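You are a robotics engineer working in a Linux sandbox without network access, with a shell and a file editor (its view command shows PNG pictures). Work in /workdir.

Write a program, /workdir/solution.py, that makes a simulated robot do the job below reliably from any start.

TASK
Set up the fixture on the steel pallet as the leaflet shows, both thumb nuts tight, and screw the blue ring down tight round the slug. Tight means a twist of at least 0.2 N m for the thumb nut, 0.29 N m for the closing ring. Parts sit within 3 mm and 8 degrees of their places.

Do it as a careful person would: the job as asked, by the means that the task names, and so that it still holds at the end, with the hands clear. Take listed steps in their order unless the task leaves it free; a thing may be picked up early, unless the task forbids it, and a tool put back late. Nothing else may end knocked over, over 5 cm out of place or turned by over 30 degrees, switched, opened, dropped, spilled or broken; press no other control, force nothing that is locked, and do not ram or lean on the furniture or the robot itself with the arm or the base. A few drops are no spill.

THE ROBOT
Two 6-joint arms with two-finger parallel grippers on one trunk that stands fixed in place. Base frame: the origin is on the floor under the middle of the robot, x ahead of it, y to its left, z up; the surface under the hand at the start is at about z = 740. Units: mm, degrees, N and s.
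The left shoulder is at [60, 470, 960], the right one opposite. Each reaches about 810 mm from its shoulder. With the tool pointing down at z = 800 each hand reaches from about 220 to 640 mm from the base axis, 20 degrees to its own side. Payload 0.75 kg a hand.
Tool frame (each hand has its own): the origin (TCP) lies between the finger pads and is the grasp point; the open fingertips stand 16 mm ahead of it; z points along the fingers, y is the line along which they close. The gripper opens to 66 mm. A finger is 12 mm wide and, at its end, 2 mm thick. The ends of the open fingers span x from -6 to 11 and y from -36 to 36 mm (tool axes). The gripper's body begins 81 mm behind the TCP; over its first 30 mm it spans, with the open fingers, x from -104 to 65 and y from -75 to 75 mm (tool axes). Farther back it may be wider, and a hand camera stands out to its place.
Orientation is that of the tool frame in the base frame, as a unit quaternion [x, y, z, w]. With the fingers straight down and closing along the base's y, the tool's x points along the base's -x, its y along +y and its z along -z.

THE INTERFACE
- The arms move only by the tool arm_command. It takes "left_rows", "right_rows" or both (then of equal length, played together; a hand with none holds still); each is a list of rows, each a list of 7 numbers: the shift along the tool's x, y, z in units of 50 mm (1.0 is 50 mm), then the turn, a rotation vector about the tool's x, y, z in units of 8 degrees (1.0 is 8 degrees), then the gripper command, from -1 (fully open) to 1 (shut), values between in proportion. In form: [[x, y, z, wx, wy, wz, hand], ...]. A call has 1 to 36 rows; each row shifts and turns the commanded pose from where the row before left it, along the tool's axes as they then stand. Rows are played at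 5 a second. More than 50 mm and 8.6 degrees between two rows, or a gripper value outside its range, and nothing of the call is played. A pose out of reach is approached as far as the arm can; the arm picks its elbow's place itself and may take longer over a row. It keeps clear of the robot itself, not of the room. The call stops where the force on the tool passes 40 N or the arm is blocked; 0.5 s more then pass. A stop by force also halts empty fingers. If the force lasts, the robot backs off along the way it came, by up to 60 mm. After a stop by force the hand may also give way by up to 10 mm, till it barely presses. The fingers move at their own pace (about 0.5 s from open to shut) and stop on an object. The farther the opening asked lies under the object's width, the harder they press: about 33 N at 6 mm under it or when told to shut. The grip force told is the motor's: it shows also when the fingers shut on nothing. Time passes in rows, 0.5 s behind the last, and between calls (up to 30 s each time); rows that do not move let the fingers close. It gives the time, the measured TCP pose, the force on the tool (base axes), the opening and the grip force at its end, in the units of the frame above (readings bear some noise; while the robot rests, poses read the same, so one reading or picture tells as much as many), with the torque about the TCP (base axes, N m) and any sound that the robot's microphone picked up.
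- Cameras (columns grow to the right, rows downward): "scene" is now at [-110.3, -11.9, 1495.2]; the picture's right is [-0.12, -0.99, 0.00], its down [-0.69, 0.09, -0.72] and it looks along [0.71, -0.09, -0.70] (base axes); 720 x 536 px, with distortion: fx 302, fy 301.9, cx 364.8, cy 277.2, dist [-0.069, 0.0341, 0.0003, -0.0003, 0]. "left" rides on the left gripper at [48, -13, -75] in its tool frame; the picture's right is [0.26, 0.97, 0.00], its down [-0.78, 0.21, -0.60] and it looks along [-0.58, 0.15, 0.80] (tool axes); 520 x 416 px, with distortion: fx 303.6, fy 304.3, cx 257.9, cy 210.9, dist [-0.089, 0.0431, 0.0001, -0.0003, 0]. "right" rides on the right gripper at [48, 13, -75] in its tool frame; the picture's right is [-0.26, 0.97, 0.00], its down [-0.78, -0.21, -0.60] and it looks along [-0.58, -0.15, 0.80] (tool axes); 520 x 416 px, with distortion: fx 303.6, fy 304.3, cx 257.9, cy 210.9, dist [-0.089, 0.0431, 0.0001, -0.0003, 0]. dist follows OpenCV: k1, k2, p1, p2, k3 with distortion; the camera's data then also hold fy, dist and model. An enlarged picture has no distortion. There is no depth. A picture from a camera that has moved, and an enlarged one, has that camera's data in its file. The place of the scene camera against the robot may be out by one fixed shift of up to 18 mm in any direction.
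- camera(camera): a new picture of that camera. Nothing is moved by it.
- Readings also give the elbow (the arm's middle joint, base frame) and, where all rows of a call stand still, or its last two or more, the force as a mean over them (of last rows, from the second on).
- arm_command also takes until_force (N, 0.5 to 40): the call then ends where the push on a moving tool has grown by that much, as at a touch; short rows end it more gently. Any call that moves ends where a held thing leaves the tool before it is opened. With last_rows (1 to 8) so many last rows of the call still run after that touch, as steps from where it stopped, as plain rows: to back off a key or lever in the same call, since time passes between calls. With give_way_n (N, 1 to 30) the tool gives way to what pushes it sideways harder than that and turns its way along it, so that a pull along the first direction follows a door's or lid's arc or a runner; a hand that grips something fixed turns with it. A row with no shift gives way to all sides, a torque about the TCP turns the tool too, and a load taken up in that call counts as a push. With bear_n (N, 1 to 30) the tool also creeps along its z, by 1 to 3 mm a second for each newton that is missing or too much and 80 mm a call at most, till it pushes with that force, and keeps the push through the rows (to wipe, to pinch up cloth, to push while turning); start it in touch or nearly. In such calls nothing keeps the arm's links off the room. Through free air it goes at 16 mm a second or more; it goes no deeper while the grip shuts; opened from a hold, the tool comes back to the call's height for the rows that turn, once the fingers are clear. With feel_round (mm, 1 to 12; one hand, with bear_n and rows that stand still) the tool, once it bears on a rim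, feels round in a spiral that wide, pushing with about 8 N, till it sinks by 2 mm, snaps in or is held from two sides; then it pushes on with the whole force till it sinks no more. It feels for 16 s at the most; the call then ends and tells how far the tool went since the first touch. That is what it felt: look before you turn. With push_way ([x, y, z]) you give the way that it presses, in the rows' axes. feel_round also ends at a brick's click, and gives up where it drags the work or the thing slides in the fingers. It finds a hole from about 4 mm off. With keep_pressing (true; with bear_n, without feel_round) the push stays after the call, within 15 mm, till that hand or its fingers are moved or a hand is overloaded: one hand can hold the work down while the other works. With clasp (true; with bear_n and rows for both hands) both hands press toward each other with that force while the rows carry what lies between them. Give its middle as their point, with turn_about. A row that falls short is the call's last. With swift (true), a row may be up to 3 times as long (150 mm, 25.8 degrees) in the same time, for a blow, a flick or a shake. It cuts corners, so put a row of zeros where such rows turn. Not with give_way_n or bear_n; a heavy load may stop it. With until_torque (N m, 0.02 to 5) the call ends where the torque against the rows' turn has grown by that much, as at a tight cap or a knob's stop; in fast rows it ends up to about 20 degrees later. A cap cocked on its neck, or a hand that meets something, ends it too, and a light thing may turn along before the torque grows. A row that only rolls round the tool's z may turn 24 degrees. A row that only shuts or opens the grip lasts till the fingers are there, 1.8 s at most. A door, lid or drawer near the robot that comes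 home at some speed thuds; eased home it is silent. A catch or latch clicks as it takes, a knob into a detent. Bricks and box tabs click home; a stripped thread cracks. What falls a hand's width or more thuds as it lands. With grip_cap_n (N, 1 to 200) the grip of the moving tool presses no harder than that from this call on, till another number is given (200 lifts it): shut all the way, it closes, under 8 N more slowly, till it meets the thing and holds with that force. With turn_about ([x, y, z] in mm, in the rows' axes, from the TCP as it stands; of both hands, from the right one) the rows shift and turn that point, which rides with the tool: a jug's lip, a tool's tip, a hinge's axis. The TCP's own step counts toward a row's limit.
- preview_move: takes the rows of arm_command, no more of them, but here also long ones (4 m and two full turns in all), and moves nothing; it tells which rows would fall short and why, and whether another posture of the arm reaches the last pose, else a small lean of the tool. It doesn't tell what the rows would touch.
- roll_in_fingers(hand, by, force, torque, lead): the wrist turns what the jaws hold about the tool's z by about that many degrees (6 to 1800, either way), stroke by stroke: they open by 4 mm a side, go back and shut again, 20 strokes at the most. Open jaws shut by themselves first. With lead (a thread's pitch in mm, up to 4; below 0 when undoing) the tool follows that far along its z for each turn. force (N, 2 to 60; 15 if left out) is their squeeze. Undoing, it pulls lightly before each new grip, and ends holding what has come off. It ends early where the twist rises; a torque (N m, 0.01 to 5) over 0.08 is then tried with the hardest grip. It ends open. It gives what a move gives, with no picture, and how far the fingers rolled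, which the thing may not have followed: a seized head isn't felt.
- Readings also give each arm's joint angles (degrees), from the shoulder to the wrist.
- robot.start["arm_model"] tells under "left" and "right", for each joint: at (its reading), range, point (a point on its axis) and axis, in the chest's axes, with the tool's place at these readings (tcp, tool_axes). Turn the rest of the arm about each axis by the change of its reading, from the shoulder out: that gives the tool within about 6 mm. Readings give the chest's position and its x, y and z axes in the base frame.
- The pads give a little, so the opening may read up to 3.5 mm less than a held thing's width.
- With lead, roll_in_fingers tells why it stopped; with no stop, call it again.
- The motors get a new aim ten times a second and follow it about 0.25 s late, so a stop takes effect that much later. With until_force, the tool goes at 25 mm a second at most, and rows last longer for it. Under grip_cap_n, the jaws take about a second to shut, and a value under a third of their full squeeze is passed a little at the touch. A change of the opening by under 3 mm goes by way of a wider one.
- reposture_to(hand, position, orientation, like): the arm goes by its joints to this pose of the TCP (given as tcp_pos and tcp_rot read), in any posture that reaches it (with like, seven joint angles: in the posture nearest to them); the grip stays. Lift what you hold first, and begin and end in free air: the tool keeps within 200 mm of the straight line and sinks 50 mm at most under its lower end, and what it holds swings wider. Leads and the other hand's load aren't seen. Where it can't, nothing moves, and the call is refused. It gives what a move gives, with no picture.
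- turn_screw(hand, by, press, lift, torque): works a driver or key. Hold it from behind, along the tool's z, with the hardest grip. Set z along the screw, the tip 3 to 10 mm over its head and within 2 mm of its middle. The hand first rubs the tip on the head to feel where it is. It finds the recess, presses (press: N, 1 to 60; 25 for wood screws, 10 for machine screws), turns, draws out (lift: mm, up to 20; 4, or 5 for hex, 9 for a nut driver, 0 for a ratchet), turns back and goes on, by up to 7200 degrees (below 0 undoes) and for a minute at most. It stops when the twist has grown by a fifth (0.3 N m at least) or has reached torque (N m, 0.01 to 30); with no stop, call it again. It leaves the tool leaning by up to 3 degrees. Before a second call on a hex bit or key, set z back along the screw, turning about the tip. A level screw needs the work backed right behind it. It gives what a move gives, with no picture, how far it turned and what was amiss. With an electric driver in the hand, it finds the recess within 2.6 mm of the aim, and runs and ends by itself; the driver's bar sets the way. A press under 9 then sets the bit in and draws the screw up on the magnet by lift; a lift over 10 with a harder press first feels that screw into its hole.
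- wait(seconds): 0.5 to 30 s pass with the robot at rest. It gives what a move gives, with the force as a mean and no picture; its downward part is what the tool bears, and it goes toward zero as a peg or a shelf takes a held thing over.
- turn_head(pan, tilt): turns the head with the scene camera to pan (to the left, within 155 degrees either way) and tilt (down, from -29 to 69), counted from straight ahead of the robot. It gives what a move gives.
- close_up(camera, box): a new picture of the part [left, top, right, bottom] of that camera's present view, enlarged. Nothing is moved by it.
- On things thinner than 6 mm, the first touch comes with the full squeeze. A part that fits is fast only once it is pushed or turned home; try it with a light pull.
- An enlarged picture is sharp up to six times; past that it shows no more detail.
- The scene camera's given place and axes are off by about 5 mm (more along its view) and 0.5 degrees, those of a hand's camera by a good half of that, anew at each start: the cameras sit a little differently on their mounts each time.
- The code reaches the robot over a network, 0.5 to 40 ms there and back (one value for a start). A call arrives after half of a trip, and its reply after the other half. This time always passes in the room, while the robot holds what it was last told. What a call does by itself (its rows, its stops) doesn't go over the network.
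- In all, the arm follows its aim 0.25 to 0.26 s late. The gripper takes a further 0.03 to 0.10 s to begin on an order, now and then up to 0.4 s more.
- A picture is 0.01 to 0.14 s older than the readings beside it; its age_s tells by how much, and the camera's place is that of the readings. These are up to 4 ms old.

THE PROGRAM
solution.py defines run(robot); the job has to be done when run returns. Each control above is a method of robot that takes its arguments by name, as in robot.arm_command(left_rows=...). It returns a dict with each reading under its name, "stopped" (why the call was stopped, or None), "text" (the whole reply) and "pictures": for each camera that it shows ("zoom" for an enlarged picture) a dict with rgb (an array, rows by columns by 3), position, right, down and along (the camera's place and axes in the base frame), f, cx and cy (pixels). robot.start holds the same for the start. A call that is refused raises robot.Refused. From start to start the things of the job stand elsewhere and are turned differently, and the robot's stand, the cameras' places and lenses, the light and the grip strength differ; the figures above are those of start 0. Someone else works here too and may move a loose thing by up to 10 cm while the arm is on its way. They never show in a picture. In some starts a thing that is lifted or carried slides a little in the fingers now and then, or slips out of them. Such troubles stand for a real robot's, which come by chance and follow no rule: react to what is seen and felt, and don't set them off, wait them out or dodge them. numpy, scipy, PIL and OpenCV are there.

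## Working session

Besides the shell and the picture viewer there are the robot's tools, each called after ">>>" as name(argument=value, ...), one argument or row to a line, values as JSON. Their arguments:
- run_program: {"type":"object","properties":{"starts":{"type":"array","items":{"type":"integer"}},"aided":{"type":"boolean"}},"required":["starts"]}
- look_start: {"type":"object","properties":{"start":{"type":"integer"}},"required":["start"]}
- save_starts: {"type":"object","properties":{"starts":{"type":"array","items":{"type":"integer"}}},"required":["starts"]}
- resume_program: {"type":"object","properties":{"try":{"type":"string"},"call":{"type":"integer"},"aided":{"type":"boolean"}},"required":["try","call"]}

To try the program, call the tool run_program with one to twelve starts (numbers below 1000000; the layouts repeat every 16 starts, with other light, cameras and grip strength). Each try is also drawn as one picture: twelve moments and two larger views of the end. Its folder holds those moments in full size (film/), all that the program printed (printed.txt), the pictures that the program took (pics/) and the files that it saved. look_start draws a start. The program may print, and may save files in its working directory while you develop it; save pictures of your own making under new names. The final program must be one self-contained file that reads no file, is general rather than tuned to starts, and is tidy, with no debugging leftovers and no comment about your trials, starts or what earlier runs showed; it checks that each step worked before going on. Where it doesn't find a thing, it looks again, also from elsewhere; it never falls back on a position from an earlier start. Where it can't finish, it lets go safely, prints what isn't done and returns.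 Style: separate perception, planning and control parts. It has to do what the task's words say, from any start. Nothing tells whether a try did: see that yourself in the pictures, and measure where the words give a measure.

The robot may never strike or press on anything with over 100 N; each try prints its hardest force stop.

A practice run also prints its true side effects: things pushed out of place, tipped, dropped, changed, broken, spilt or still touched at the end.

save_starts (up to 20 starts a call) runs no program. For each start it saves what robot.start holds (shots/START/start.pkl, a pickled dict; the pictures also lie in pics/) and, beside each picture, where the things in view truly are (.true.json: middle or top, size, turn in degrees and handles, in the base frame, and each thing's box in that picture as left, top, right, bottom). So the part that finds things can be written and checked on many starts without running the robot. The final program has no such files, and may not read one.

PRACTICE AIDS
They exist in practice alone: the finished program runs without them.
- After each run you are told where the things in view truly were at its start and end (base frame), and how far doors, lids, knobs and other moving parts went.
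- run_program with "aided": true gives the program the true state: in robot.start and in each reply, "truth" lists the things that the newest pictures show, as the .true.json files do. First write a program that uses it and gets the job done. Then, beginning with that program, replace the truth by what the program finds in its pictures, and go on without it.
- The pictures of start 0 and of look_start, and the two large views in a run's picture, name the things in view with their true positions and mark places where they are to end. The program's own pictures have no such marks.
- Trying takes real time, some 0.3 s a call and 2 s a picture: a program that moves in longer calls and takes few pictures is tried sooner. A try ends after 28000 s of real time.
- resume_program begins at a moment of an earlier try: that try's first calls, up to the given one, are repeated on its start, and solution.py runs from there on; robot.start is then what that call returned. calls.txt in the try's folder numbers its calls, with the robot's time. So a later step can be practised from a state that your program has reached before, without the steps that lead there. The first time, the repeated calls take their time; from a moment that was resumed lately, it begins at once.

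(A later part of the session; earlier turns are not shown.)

```bash
cd /workdir && cat src/i_job.py
```

```text
# =====================================================================================
# THE JOB
# =====================================================================================

class Handler:
    """Picks parts up and puts them down."""

    def __init__(self, world):
        self.world, self.planner = world, Planner(world)

    def park(self, arm):
        """Takes a hand out to its own side, clear of the other hand and of the scene camera's view."""
        side = np.sign(arm.chain.shoulder[1])
        goal = shift(330, side * 470, 1030) @ DOWNWARD
        if gap(arm.pose, goal)[0] > 30:
            if self.world.terrain is None:
                arm.follow(list(arm.q + np.outer(eased(10), arm.calibration.solve(goal) - arm.q)))
            else:
                self.travel(arm, goal)

    def make_way(self, arm):
        for other in self.world.link.arms:
            if other is not arm:
                self.park(other)

    def travel(self, arm, goal):
        path = self.planner.route(arm, goal)
        if path is None:
            raise Setback('there is no free path')
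        self.check(arm, arm.follow(path) if path else None)
        if gap(arm.pose, goal)[0] > 40:
            raise Setback('the hand does not get where it should')

    def check(self, arm, stopped=None):
        """Makes sure that a move ran to its end and that the load is still in the fingers."""
        if arm.load and arm.width < arm.grip_width - 4:
            self.world.bodies.remove(arm.load)
            kind, arm.load = arm.load.kind, None
            raise Setback(f'the {kind} slipped out of the fingers')
        if stopped:
            raise Setback(f'the arm was stopped: {stopped}')

    def carry_out(self, part, plan):
        """Makes a planned move, unless a close look shows that it needs a new plan."""
        arm, seat = plan.arm, plan.seat
        spin = inverse(seat.pose) @ plan.end if seat else None
        if not self.approach(part, plan):
            return self.lift(arm, 45)
        self.pick(arm, part, plan.grasp)
        if plan.slides:
            return self.slide(arm, plan)
        self.lift_off(arm)
        if seat:
            self.enter(arm, seat, spin)
            self.sink(arm, seat, spin)
            self.release(arm)
            self.gauge(arm, seat, part, 1.0 if seat.height(part) < seat.rest + 1.2 else 2.5)
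        else:
            self.set_down(arm, plan.end)

    # ---- picking

    def approach(self, part, plan):
        """Brings the open fingers round a part, looking twice; tells whether the plan still fits."""
        arm, grasp = plan.arm, plan.grasp

        def tool(back):
            return part.pose @ grasp.pose @ shift(-back * Z)

        def fits():
            self.world.confirm(arm, part)
            distance, angle = gap(plan.start, part.pose)
            return (distance < 30 and angle < 20 and self.planner.reaches(arm, tool(0))
                    and self.planner.room(tool(0), grasp.opening, part) > -Planner.SQUEEZE - 2)

        part.pose, arm.opening = plan.start, grasp.opening
        self.make_way(arm)
        self.travel(arm, tool(Planner.APPROACH))
        if not fits():
            return False
        above = tool(0.6 * Planner.APPROACH)
        self.check(arm, arm.follow(arm.line(above, 12) + arm.line(tool(3), 8, above)))
        return fits()

    def pick(self, arm, part, grasp):
        arm.trim(part.pose @ grasp.pose, 10 * Z, spread((0.9, 0.9, 1.3), 1.5), np.eye(3), 4)
        arm.set_opening(0, grip_cap_n=200)
        if abs(arm.width + arm.PAD_GIVE - grasp.width) > 3:
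            arm.set_opening(grasp.opening)
            self.world.refute(part)
            raise Setback(f'the fingers did not close on the {part.kind} as they should')
        self.take(arm, part, inverse(grasp.pose))

    @staticmethod
    def take(arm, part, planned):
        """Notes a part as held: closing has centred it between the pads and laid it along them."""
        offset = twist_to(planned, inverse(arm.pose) @ part.pose)
        offset[1] = offset[3] = offset[5] = 0
        arm.load, arm.hold, arm.grip_width = part, screw(offset, planned[:3, 3]) @ planned, arm.width
        part.sigma = spread((1.2, 0.4, 1.2), (1.0, 3.0, 1.5))
        arm.carry_load()
        arm.friction.loosen(0.5)
        arm.calibration.loosen(0.02)

    def lift_off(self, arm):
        """Makes sure that the arm can raise a plate before it carries it anywhere."""
        part, start = arm.load, arm.pose[2, 3]
        if part.kind in PLATES:
            for _ in range(2):
                self.lift(arm, 20)
                self.check(arm)
                if arm.pose[2, 3] > start + 5:
                    return self.draw_in(arm)
            self.release(arm)
            raise Setback(f'the {part.kind} is too heavy for the arm there')

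    def draw_in(self, arm):
        """Brings a plate nearer to a shoulder that would otherwise stall in raising it."""
        part, way = arm.load, unit((arm.chain.shoulder - arm.pose[:3, 3]) * (1, 1, 0))
        moves = [shift(length * way) for length in (20, 40)]
        if arm.chain.burden(arm.q) > 0.965 and all(
                self.planner.has_room(part, move @ part.pose, 6)
                and self.planner.room(move @ arm.pose, round(arm.width), part) > 0 for move in moves):
            self.check(arm, arm.move(shift(25 * Z) @ moves[-1] @ arm.pose, 8))
            say('   draw in', arm.pose[:3, 3], arm.chain.burden(arm.q))

    def release(self, arm):
        """Lets go of the load where it is and draws the fingers back."""
        part = arm.load
        arm.relax()
        arm.load = None
        self.world.put(part, 1.5)
        arm.set_opening(arm.grip_width + 9)
        arm.friction.loosen(0.5)
        self.check(arm, arm.move(arm.pose @ shift(-32 * Z), 10))
        return part

    def withdraw(self, arm):
        """Frees a hand from whatever it was doing, and leaves its load on the board."""
        if not arm.load and arm.opening == 0:
            arm.set_opening(arm.width + 9)
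        self.lift(arm, 45)
        if arm.load:
            end = self.planner.refuge(arm)
            if end is None:
                raise Setback(f'there is no place for the {arm.load.kind}')
            self.set_down(arm, end)

    def lift(self, arm, height):
        """Raises a hand that is low, drawing it toward the shoulder as far as its reach demands."""
        pose = arm.pose
        if pose[2, 3] < BOARD_Z + 170:
            goal = shift(height * (Z if arm.load else unit(Z - pose[:3, 2]))) @ pose
            shortfall = max(0.0, 3 - arm.chain.slack(arm.calibration.bare(goal)))
            arm.move(shift(-shortfall * unit(arm.chain.wrist(goal))) @ goal, 10)

    def lower_and_open(self, arm):
        """Lets go of the load on whatever lies under it."""
        drop = arm.load.skin[:, 2].min() - BENCH_Z
        arm.push(arm.line(shift(-drop * Z) @ arm.pose, 5), until_force=12)
        self.release(arm)

    # ---- placing

    def sight(self, arm, point):
        """Measures the held part against the things below it."""
        sighting = self.world.look(arm, point, overhead=True)
        self.check(arm)
        return sighting

    def sight_seat(self, arm, seat, spin):
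        """Measures the held part against the fixture; tells whether both are seen well, and the part is steady."""
        part, hold, former = arm.load, arm.hold, arm.calibration.doubted()
        sighting = self.sight(arm, part.pose[:3, 3])
        if sighting.turn_over(part):
            raise Setback(f'{seat.name} is upside down in the fingers')
        if not self.planner.reaches(arm, seat.pose @ spin @ inverse(arm.hold)):
            raise Setback(f'{seat.name} has turned too far in the fingers')
        if sighting.quality(self.world.fixture) < 0.58:
            arm.calibration = former
            arm.carry_load()
            return False
        distance, angle = gap(hold, arm.hold)
        return distance < 2.5 and angle < 4

    def line_up(self, arm, pose, gap_mm, tolerance, tries):
        """Brings the held part over a pose, on the arc along which the shoulder would lower it there."""
        arc = arm.chain.jacobian(arm.q)[:3, 1]
        arc = arc / arc[2]
        return arm.trim(shift(gap_mm * arc) @ pose @ inverse(arm.hold), arm.hold[:3, 3], tolerance, np.c_[X, Y, arc], tries)

    def set_down(self, arm, end):
        """Rests the held part on the board."""
        part = arm.load
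        self.travel(arm, shift(18 * Z) @ end @ inverse(arm.hold))
        hold = arm.hold
        self.sight(arm, part.middle)
        if part.kind in PLATES:  # the board levels a plate that sags between the fingers
            arm.hold = shift(carry(arm.hold @ inverse(hold), 9 * Z) - 9 * Z) @ hold
            arm.carry_load()
        end = shift(Z * (BOARD_Z - part.at(end).skin[:, 2].min())) @ end
        arm.move(shift(6 * Z) @ end @ inverse(arm.hold), 8)
        self.line_up(arm, end, 5, spread(2.5, 1.5), 2)
        arm.push(arm.line(shift(-3 * Z) @ end @ inverse(arm.hold), 3))
        self.check(arm)
        self.release(arm)
        part.pose = shift((part.pose - end)[:3, 3] * (1, 1, 0)) @ settled(part, end)
        self.world.put(part, 2.0)

    def slide(self, arm, plan):
        """Draws the held part along the ground."""
        self.check(arm, arm.move(shift(1.5 * Z) @ plan.end @ inverse(plan.start) @ arm.pose, 5))
        part = self.release(arm)
        part.pose = shift((part.pose - plan.end)[:3, 3] * (1, 1, 0)) @ plan.end

    def enter(self, arm, seat, spin):
        """Starts the held part into its guide; spin is the turn that it is to have in its seat."""
        part = arm.load

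        def tool(height):
            return shift(height * Z) @ seat.pose @ spin @ inverse(arm.hold)

        self.travel(arm, tool(seat.hover))
        for _ in range(3):
            if self.sight_seat(arm, seat, spin):
                break
            self.check(arm, arm.move(tool(seat.hover + 4), 7))
        else:
            raise Setback(f'{seat.name} and its seat are not seen well')
        for _ in range(6):
            self.check(arm, arm.move(tool(seat.entry + 4.5), 7))
            if not self.sight_seat(arm, seat, spin):
                continue
            yaw = 0.4 if part.kind in PLATES else 1.5
            miss = self.line_up(arm, shift(seat.entry * Z) @ seat.pose @ spin, 3.2, spread((0.45, 0.45, 1.5), (1.0, 1.0, yaw)), 8)
            if miss > 3:
                continue
            start = seat.height(part)  # dev
            dip = arm.dip(seat.height(part) - seat.entry + 1.5)
            stopped = arm.push([(arm.q + dip) / 2, dip, dip] + arm.line(tool(seat.entry - 6.5), 2.5, arm.calibration.pose(dip)))
            if not stopped and seat.height(part) > seat.entry - 4 and arm.force[2] < 6:
                stopped = arm.push(arm.line(tool(seat.entry - 9), 3))
            say('   enter', part.kind, f'miss {miss:.1f} from {start - seat.entry:.1f} to {seat.height(part) - seat.entry:.1f}', twist_to(seat.pose, part.pose)[:2], arm.force)
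            self.check(arm, stopped)
            if seat.height(part) < seat.entry - 4:
                return
            arm.relax()
            arm.move(tool(seat.entry + 9), 7)
        raise Setback(f'{seat.name} does not go in')

    def sink(self, arm, seat, spin):
        """Lowers a started part till it rests."""
        part = arm.load
        for beyond in (2, 5, 8):
            goal = shift((seat.rest - beyond) * Z) @ seat.pose @ spin
            stopped = arm.push(arm.line(goal @ inverse(arm.hold), 5), until_force=14)
            say('   sink', part.kind, f'{seat.height(part):.1f}', twist_to(seat.pose, part.pose)[:2], arm.force)
            self.check(arm)
            if seat.height(part) < seat.rest + (12 if stopped else 1.2):
                return

    def gauge(self, arm, seat, part, doubt=2.5):
        """Measures how high a part that was let go sits in its guide, where it is known within the doubt."""
        part.sigma = spread((0.5, 0.5, doubt), 1.5)
        sighting = self.world.look(arm, part.middle, overhead=True, suspect=part)
        if sighting.share(part) < 0.68 or abs(seat.height(part) - seat.rest) > 2:
            upright = swing(part.axis, Z, part.middle) @ part.pose
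            lowest = shift(seat.pose[:3, 3] - upright[:3, 3]) @ upright
            sighting.seek(part, [shift(height * Z) @ lowest for height in np.arange(0, seat.entry + 3, 3.5)])
        if part.kind == 'nut' and part.loose:
            sighting.turn_over(part)
        if sighting.share(part) < 0.4:
            self.world.bodies.remove(part)
            raise Setback(f'{seat.name} is not where it was put')
        say('   gauge', f'{seat.height(part):.1f}', twist_to(seat.pose, part.pose)[:2], f'{angle_between(part.axis, Z):.1f}', f'{sighting.share(part):.2f}')
        return seat.height(part)


class Turner:
    """Screws a nut or the ring down: stroke by stroke with a light grip, then tight with the full one."""

    STROKE_GRIPS = dict(nut=25, ring=15)
    RESISTANCE, WRIST_STIFFNESS = 0.13, 0.09
    WRIST_FRICTION, ARM_FRICTION = 0.045, 0.1

    def __init__(self, handler, seat):
        self.handler, self.seat, self.part = handler, seat, seat.part
        self.arm, self.grasp, poses = handler.planner.strokes(self.part)
        if self.arm is None:
            raise Setback(f'no hand can turn {seat.name}')
        self.sweep = 5.0 * (len(poses) - 1)
        self.opening = min(self.grasp.width + 10, Arm.FULL_OPENING)
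        self.first = inverse(self.part.pose) @ shift(2 * Z) @ poses[0] @ self.grasp.pose
        self.friction = self.ARM_FRICTION if self.grasp.lean else self.WRIST_FRICTION
        self.wanted = 1.5 * seat.twist + self.friction

    def screw_down(self):
        """Gives the twist that the part bore in the end."""
        say('SCREW', self.seat.name, self.arm.side, self.grasp.lean, self.sweep)
        handler, arm, twists = self.handler, self.arm, []
        handler.make_way(arm)
        arm.opening = self.opening
        handler.travel(arm, self.part.pose @ self.first @ shift(-30 * Z))
        self.height()
        handler.check(arm, arm.move(self.part.pose @ self.first, 8))
        height = self.height()
        free = height > 0.6
        for _ in range(6):
            if free:
                self.run_down()
            twist = self.tighten()
            height, free = self.height(), twist < self.RESISTANCE and not twists
            if not free:
                twists.append(twist)
            if len(twists) == 3 or twist > 1.3 * self.seat.twist:
                break
        if twists and height > 3.2:
            self.back_off()
            raise Setback(f'{self.seat.name} jams before it is down')
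        handler.check(arm, arm.move(arm.pose @ shift(-32 * Z), 10))
        if not twists:
            raise Setback(f'{self.seat.name} does not get tight')
        return max(twists)

    def height(self):
        return self.handler.gauge(self.arm, self.seat, self.part)

    def grip(self, force):
        """Closes the fingers round the part where a stroke begins."""
        arm = self.arm
        arm.trim(self.part.pose @ self.first, 10 * Z, spread((0.8, 0.8, 1.8), (1.0, 1.0, 5)), np.eye(3), 4)
        arm.set_opening(0, grip_cap_n=force)
        if abs(arm.width + arm.PAD_GIVE - self.grasp.width) > 3:
            raise Setback(f'the fingers did not close on {self.seat.name} as they should')

    def swing_back(self):
        """Opens the fingers and turns them back to where a stroke begins; gives the angle."""
        arm = self.arm
        arm.set_opening(self.opening, grip_cap_n=200)
        first = self.part.pose @ self.first
        angle = (bearing(first[:3, 1]) - bearing(arm.pose[:3, 1]) + 20) % 360 - 20
        sunk = first[2, 3] - arm.pose[2, 3]
        self.handler.check(arm, arm.follow(self.arc(-angle, -sunk if sunk > 3 else 0.0)))
        return angle

    def arc(self, angle, press=0.0):
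        """The joints' path that takes the hand clockwise round the part, leaning on it by so many mm."""
        arm = self.arm
        if self.grasp.lean == 0:
            return [arm.dip(press) + np.eye(6)[5] * share * angle for share in eased(abs(angle) / 22)]
        return [arm.calibration.solve(shift(-press * Z) @ turn(Z, -share * angle, self.part.middle) @ arm.pose)
                for share in eased(abs(angle) / 6)]

    def run_down(self):
        """Turns the part till it resists."""
        arm, unseen = self.arm, 0.0
        for _ in range(int(3300 / self.sweep) + 1):
            self.grip(self.STROKE_GRIPS[self.part.kind])
            resists = arm.push(self.arc(self.sweep, 1.5), until_torque=self.RESISTANCE)
            strayed = norm((carry(arm.pose, 10 * Z) - self.part.middle)[:2]) > 4
            say('   stroke', f'{arm.q[5]:.0f}', arm.pose[:3, 3] - self.part.pose[:3, 3], arm.force, f'{arm.twist:.2f}', bool(resists), 'strayed' * int(strayed))
            unseen += self.swing_back()
            if resists or strayed or unseen > 500:
                unseen = 0.0
                if self.height() < 0.3 or resists:
                    return
        raise Setback(f'{self.seat.name} does not run down')

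    def tighten(self):
        """Turns on in small steps; gives the highest twist that lasted for two readings.

        Where the fingers slip early, a quick turn follows, in which they hold more.
        """
        arm = self.arm
        self.grip(200)
        lead, pose, angle, twists = arm.aim - arm.q, arm.pose, 0.0, [0.0, 0.0]
        while angle < min(42, self.sweep) and min(twists[-2:]) < self.wanted:
            angle += np.clip((self.wanted - arm.twist) / self.WRIST_STIFFNESS, 0.8, 3.0)
            aim = arm.calibration.solve(turn(Z, -angle, self.part.middle) @ pose) + lead
            self.handler.check(arm, arm.command([arm.aim + np.eye(6)[5] * (aim - arm.aim) if self.grasp.lean == 0 else aim]))
            twists.append(arm.twist)
            say(f'      tighten {angle:.1f} {arm.twist:.2f}', arm.force)
        borne = float(np.convolve(twists, (0.5, 0.5)).max()) - self.friction
        if borne < 1.25 * self.seat.twist and self.sweep > 90:
            arm.push(self.arc(40), until_torque=self.wanted)
            say('   quick', arm.link.reading['stopped'], arm.pose[:3, 3] - self.part.pose[:3, 3], arm.force)
        self.swing_back()
        return borne

    def back_off(self):
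        """Undoes the part by one stroke."""
        self.arm.follow(self.arc(self.sweep))
        self.arm.set_opening(0, grip_cap_n=200)
        self.arm.push(self.arc(-self.sweep, 1.5), until_torque=2 * self.wanted)


class Job:
    """The steps of the leaflet, each checked before the next begins."""

    HEAD_POSES = ((3, 52, 1.0), (3, 48, 1.4), (20, 50, 1.4), (-15, 50, 1.4))
    LOOKOUTS = ((400, 230, -90), (330, 120, 0), (380, 150, 80))
    STEPS_PER_GROUP = 22

    def __init__(self, robot):
        self.link = Link(robot)
        self.world = World(self.link)
        self.handler = Handler(self.world)
        self.groups = []

    def work(self):
        self.begin()
        for seats in self.groups:
            self.complete(seats)

    def begin(self):
        for arm in self.link.arms:
            self.world.calibrate_camera(arm)
            self.handler.park(arm)
        for head_pose in self.HEAD_POSES:
            view = self.world.find_kit(*head_pose)
            if view:
                self.groups = make_seats(self.world.pallet)
                return self.world.survey(view)
        raise Setback('the pallet is nowhere to be seen')

    def complete(self, seats):
        """Fills a group of seats, taking stock after each setback."""
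        trouble = None
        for _ in range(self.STEPS_PER_GROUP):
            try:
                if trouble:
                    self.recover(seats)
                trouble = None
                self.step(seats)
            except Setback as setback:
                print(f'Trying again, because {setback}.')
                say('SETBACK', setback)
                trouble = setback
            if all(seat.finished for seat in seats) and not trouble:
                return
        raise Setback(trouble or f'{seats[0].name} does not get to its place')

    def step(self, seats):
        for seat in seats:
            if seat.part and not seat.finished:
                seat.borne = Turner(self.handler, seat).screw_down()
                say('BORNE', seat.name, seat.borne)
                print(f'{seat.name.capitalize()} bears a twist of {seat.borne:.2f} N m.')
                return
        empty = [seat for seat in seats if not seat.part]
        if empty:
            self.advance(empty)
            self.note_seated(seats)

    def loose(self, kind):
        return [body for body in self.world.bodies if body.loose and body.kind == kind]

    def note_seated(self, seats):
        for seat in seats:
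            if seat.part not in self.world.bodies:
                seat.part = next((part for part in self.loose(seat.kind) if seat.holds(part)), None)
                if seat.part:
                    seat.part.loose, seat.part.sigma = False, spread(0.2, 0.3)

    def advance(self, seats):
        """Brings one part to one of the empty seats, or a step nearer to it."""
        handler, kind = self.handler, seats[0].kind
        if not self.loose(kind):
            self.search(kind)
        in_the_way = [part for part in self.loose(kind)
                      if part.skin[:, 2].min() > BOARD_Z + 15 or any(seat.guides(part) for seat in seats)]
        plans = [(handler.planner.transfer(part, seats), part) for part in in_the_way or self.loose(kind)]
        plan, part = min(plans, key=lambda entry: entry[0].cost)
        if plan.arm is None:
            self.world.refute(part)
            raise Setback(f'no hand can take the {kind}')
        say('PLAN', kind, plan.arm.side, f'cost {plan.cost:.2f} lean {plan.grasp.lean} depth {plan.grasp.depth} seat {bool(plan.seat)}', part.middle, plan.start[:3, 2], plan.end[:3, 3], plan.end[:3, 2])
        try:
            handler.carry_out(part, plan)
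        except Setback:
            handler.planner.shunned.append((plan.arm, (plan.end if plan.arm.load else plan.start) @ plan.grasp.pose))
            raise

    def clear_hands(self):
        for arm in self.link.arms:
            self.handler.withdraw(arm)
        for arm in self.link.arms:
            self.handler.park(arm)

    def recover(self, seats):
        """Frees the hands and looks at the whole bench again."""
        self.clear_hands()
        self.world.survey(self.world.mosaic(), seats)
        self.note_seated(seats)

    def search(self, kind):
        """Looks for a part that the survey missed: farther round, then from the hands."""
        self.clear_hands()
        self.world.survey(self.world.mosaic(4, 3, 1.4))
        for arm, (x, y, yaw) in itertools.product(self.link.arms, self.LOOKOUTS):
            if not self.loose(kind):
                side = np.sign(arm.chain.shoulder[1])
                self.handler.make_way(arm)
                arm.opening = arm.FULL_OPENING
                self.handler.travel(arm, shift(x, side * y, BOARD_Z + 165) @ turn(Z, side * yaw) @ DOWNWARD)
                self.world.scan(arm)
        if not self.loose(kind):
            self.world.refuted.clear()
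            raise Setback(f'the {kind} is nowhere to be seen')

    def stand_down(self):
        """Lets go of everything and takes the hands away from the work."""
        for arm in self.link.arms:
            for action in (self.handler.withdraw, lambda arm: arm.load and self.handler.lower_and_open(arm), self.handler.park):
                try:
                    action(arm)
                except Setback as setback:
                    print(f'While clearing the {arm.side} hand, {setback}.')

    def undone(self):
        seats = [seat for group in self.groups for seat in group]
        return [seat.fault for seat in seats if seat.fault] if seats else ['nothing is in place']


def run(robot):
    job = Job(robot)
    try:
        job.work()
    except Exception as trouble:  # whatever went wrong, the hands must let go
        say(__import__('traceback').format_exc())
        print(f'Giving up, because {trouble}.')
    job.stand_down()
    undone = job.undone()
    print('Not done: ' + '; '.join(undone) + '.' if undone else 'The fixture is set up, and both nuts and the ring are tight.')
```

```bash
cd /workdir && grep -n -i "chuck\|SETBACK\|draw in" runs/040_start204/log.txt | head -30; sed -n 1,75p src/f_kinematics.py; grep -n "burden" -r src
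```

```text
1:SURVEY1 c18 16s pallet0.86 holder0.97 riser0.93 chuck0.85 ring0.77 slug0.76 jaw0.80 jaw0.72 nut0.80 nut0.76 pin0.70 pin0.69 missing []
33:CHECKPOINT chuck 114
34:PLAN chuck left cost 2.45 lean -27 depth 7 seat True [540.19  41.72 775.82] [0. 0. 1.] [399.69 -52.97 794.  ] [-0.  0.  1.]
35:   look17 c117 t155 l d [-1.8  1.9 -1.7  0.1 -0.2  0. ] q0.78 chuck0.83 0.5s
36:   look18 c120 t159 l d [-0.2 -0.  -0.2  0.1  0.   0. ] q0.76 chuck0.80 0.2s
38:SETBACK the arm was stopped: stopped in row 9 (left hand): the arm was blocked; the commanded pose is now the measured one
39:   look19 c129 t178 l d [ 0.5  0.2 -0.1  0.3 -0.  -0. ] q0.68 chuck0.81 hold [ 0.2  0.2 -0.1  0.3 -0.2  0.1] 1.1s
40:SURVEY2 c141 4s pallet0.86 holder0.97 ring0.77 slug0.76 jaw0.80 nut0.80 nut0.76 chuck0.89 jaw0.72 missing []
41:PLAN chuck right cost 0.00 lean 0 depth 7 seat True [307.89 -53.35 775.9 ] [-0. -0.  1.] [399.52 -52.88 794.  ] [-0.  0.  1.]
42:   look20 c144 t200 r d [-0.1 -0.3 -0.5 -0.1  0.  -0.1] q0.61 chuck0.23![ 3 67 -1]t0/0 0.5s
43:SETBACK the chuck is not where it was
44:SURVEY3 c152 3s pallet0.86 holder0.97 ring0.77 slug0.76 jaw0.80 nut0.80 nut0.76 jaw0.72 chuck0.88 missing []
45:PLAN chuck right cost 0.00 lean 0 depth 7 seat True [ 305.95 -121.08  775.9 ] [-0. -0.  1.] [399.53 -52.87 794.  ] [-0.  0.  1.]
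46:   look21 c155 t216 r d [-0.1  0.2 -0.1 -0.2 -0.  -0.1] q0.85 chuck0.87 1.5s
47:   look22 c158 t220 r d [ 0.3  0.1 -0.   0.  -0.  -0. ] q0.85 chuck0.87 0.5s
48:   look23 c166 t230 r d [-0.6  0.1  0.6 -0.  -0.   0.1] q0.91 pallet0.95 chuck0.87 hold [-0.  -0.2 -0.1  0.3 -0.4  0.1] 1.0s
49:   look24 c170 t232 r d [ 0.   0.2 -0.   0.1 -0.  -0. ] q0.89 pallet0.99 chuck0.88 hold [ 0.  0.  0. -0.  0.  0.] 0.7s
50:   enter chuck miss 0.5 from 3.4 to -9.0 [ 0.42 -0.63] [ 6.1  7.2 -3.6]
51:   sink chuck 0.5 [0.82 0.64] [-0.2  1.2  8.7]
52:   look25 c182 t247 r d [-0.3 -0.1 -0.2 -0.   0.   0. ] q0.87 pallet0.89 riser0.91 chuck0.86 0.7s
169:   look52 c439 t641 r d [ 0.1  0.1 -1.4 -0.  -0.   0.1] q0.77 chuck0.84 jaw0.88 hold [-0.8 -0.1 -0.  -0.1 -0.  -0.4] 1.3s
170:   look53 c443 t644 r d [-0.1 -0.2  0.1 -0.  -0.   0. ] q0.77 pallet0.85 chuck0.83 jaw0.88 hold [ 0.   0.   0.  -0.   0.1  0. ] 1.3s
173:   look54 c456 t660 r d [ 0.1  0.2  0.1  0.1 -0.  -0. ] q0.78 pallet0.89 riser0.84 jaw0.75 chuck0.86 1.3s
178:   look57 c469 t681 r d [-0.3  0.4  0.2 -0.1  0.1 -0. ] q0.77 jaw0.64 chuck0.74 jaw0.87 hold [-0.8  0.1  0.5 -0.4  0.4  1. ] 1.4s
179:   look58 c473 t684 r d [ 0.1  0.1 -0.1 -0.   0.  -0. ] q0.81 pallet0.82 jaw0.76 chuck0.81 jaw0.88 hold [-0. -0.  0. -0.  0. -0.] 1.2s
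182:   look59 c482 t696 r d [ 0.   0.3  0.2  0.  -0.   0. ] q0.80 pallet0.81 riser0.37 jaw0.75 jaw0.77 chuck0.79 1.3s
188:   look62 c494 t714 r d [-0.3  0.  -0.1  0.   0.1  0.1] q0.75 jaw0.83 jaw0.73 chuck0.85 slug0.89 hold [ 0.4  0.5 -0.2 -0.7  0.4 -0.1] 1.4s
189:   look63 c498 t717 r d [ 0.2  0.1 -0.3  0.1 -0.  -0. ] q0.72 jaw0.83 jaw0.81 chuck0.80 slug0.86 hold [ 0.1 -0.   0.   0.   0.1 -0. ] 1.5s
192:   look64 c513 t736 r d [-0.3 -0.3  0.1 -0.   0.1 -0. ] q0.81 pallet0.92 slug0.81 jaw0.81 jaw0.92 chuck0.85 1.6s
199:   look68 c529 t756 r d [-0.1 -0.   0.3  0.   0.  -0. ] q0.90 slug0.92 chuck0.92 ring0.91 hold [-0. -0.  0.  0.  0. -0.] 1.3s


# =====================================================================================
# CONTROL
# =====================================================================================

class Chain:
    """Kinematics of one arm: waist, shoulder, elbow, forearm roll, wrist pitch, wrist roll."""

    LIMITS = np.array([173, 180, 180, 173, 124.5, 173])

    def __init__(self, model, chest):
        points = np.array(model['point']) + chest
        self.shoulder, elbow, wrist = points[1], points[3], points[5]
        self.lengths = norm(elbow - self.shoulder), norm(wrist - elbow), norm(model['tcp'] + chest - wrist)
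        hand = np.sign(model['axis'][0][2])
        crook = angle_between(elbow - self.shoulder, wrist - elbow) - model['at'][3]
        self.signs = np.array([hand, 1, 1, hand, 1, hand])
        self.zeros = np.array([0, -crook, crook, 0, 0, 0])

    def from_reading(self, angles):
        return np.delete(angles, 2) * self.signs + self.zeros

    def links(self, q):
        upper, fore, hand = self.lengths
        steps = ((self.shoulder, Z), (0 * Z, Y), (upper * Z, Y), (fore * Z, Z), (0 * Z, Y), (0 * Z, Z))
        poses = [np.eye(4)]
        for (offset, axis), angle in zip(steps, q):
            poses.append(poses[-1] @ shift(offset) @ turn(axis, angle))
        return poses[1:] + [poses[-1] @ shift(hand * Z)]

    def forward(self, q):
        return self.links(q)[-1]

    def jacobian(self, q, back=0.0):
        """The twist for a degree of each joint, at a point so far behind the TCP."""
        links = self.links(q)
        axes = np.array([link[:3, k] for link, k in zip(links, (2, 1, 1, 2, 1, 2))])
        levers = carry(links[-1], -back * Z) - np.array([link[:3, 3] for link in links[:6]])
        return np.radians(np.hstack([np.cross(axes, levers), axes]).T)

    def wrist(self, poses):
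        return poses[..., :3, 3] - self.lengths[2] * poses[..., :3, 2] - self.shoulder

    @staticmethod
    def least_bend(wrist):
        """The elbow stays clear of its stretch, and bends more for a low wrist, as the shoulder nears its stop."""
        droop = np.degrees(np.arccos(wrist[..., 2] / np.linalg.norm(wrist, axis=-1)))
        return np.maximum(15.0, 1.7 * (droop - 75))

    def slack(self, poses):
        """How much farther the wrist could go from the shoulder."""
        wrist = self.wrist(poses)
        return sum(self.lengths[:2]) * np.cos(np.radians(self.least_bend(wrist) / 2)) - np.linalg.norm(wrist, axis=-1)

    @staticmethod
    def burden(q):
        """The load on the shoulder when the hand holds a plate, as a share of what it can lift."""
        _, lift, bend, twist, pitch, _ = np.radians(np.moveaxis(q, -1, 0))
        outward = np.sin(lift + bend) * np.cos(pitch) + np.cos(lift + bend) * np.sin(pitch) * np.cos(twist)
        return 0.612 * np.sin(lift) + 0.387 * np.sin(lift + bend) + 0.134 * outward

    def solve(self, poses, elbow_offset=0.0):
        """Joint angles of poses; one out of reach is approached as far as the arm can."""
        (upper, fore, _), wrist = self.lengths, self.wrist(poses)
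        x, y, z = np.moveaxis(wrist, -1, 0)
        cosine = (x * x + y * y + z * z - upper ** 2 - fore ** 2) / (2 * upper * fore)
        bend = np.maximum(np.arccos(np.clip(cosine, -1, 1)), np.radians(self.least_bend(wrist) + elbow_offset))
        lift = np.arctan2(np.hypot(x, y), z) - np.arctan2(fore * np.sin(bend), upper + fore * np.cos(bend))
        waist, slope = np.arctan2(y, x), lift + bend
        row_x, row_y, row_z = np.moveaxis(poses[..., :3, :3], (-2, -1), (0, 1))
        out, side = np.cos(waist) * row_x + np.sin(waist) * row_y, np.cos(waist) * row_y - np.sin(waist) * row_x
        below, ahead = np.cos(slope) * out - np.sin(slope) * row_z, np.sin(slope) * out + np.cos(slope) * row_z
        return np.degrees(np.stack([waist, lift, bend, np.arctan2(side[2], below[2]), np.arccos(np.clip(ahead[2], -1, 1)),
                                    np.arctan2(ahead[1], -ahead[0])], -1))
src/h_plan.py:132:            burden = arm.chain.burden(q) * dict(chuck=1.0, riser=0.97)[kind]
src/h_plan.py:133:            able, cost = able & (burden < 0.997), cost + 3 * ((burden - 0.952) / 0.041).clip(0) ** 2
src/f_kinematics.py:57:    def burden(q):
src/i_job.py:123:        if arm.chain.burden(arm.q) > 0.965 and all(
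src/i_job.py:127:            say('   draw in', arm.pose[:3, 3], arm.chain.burden(arm.q))
```

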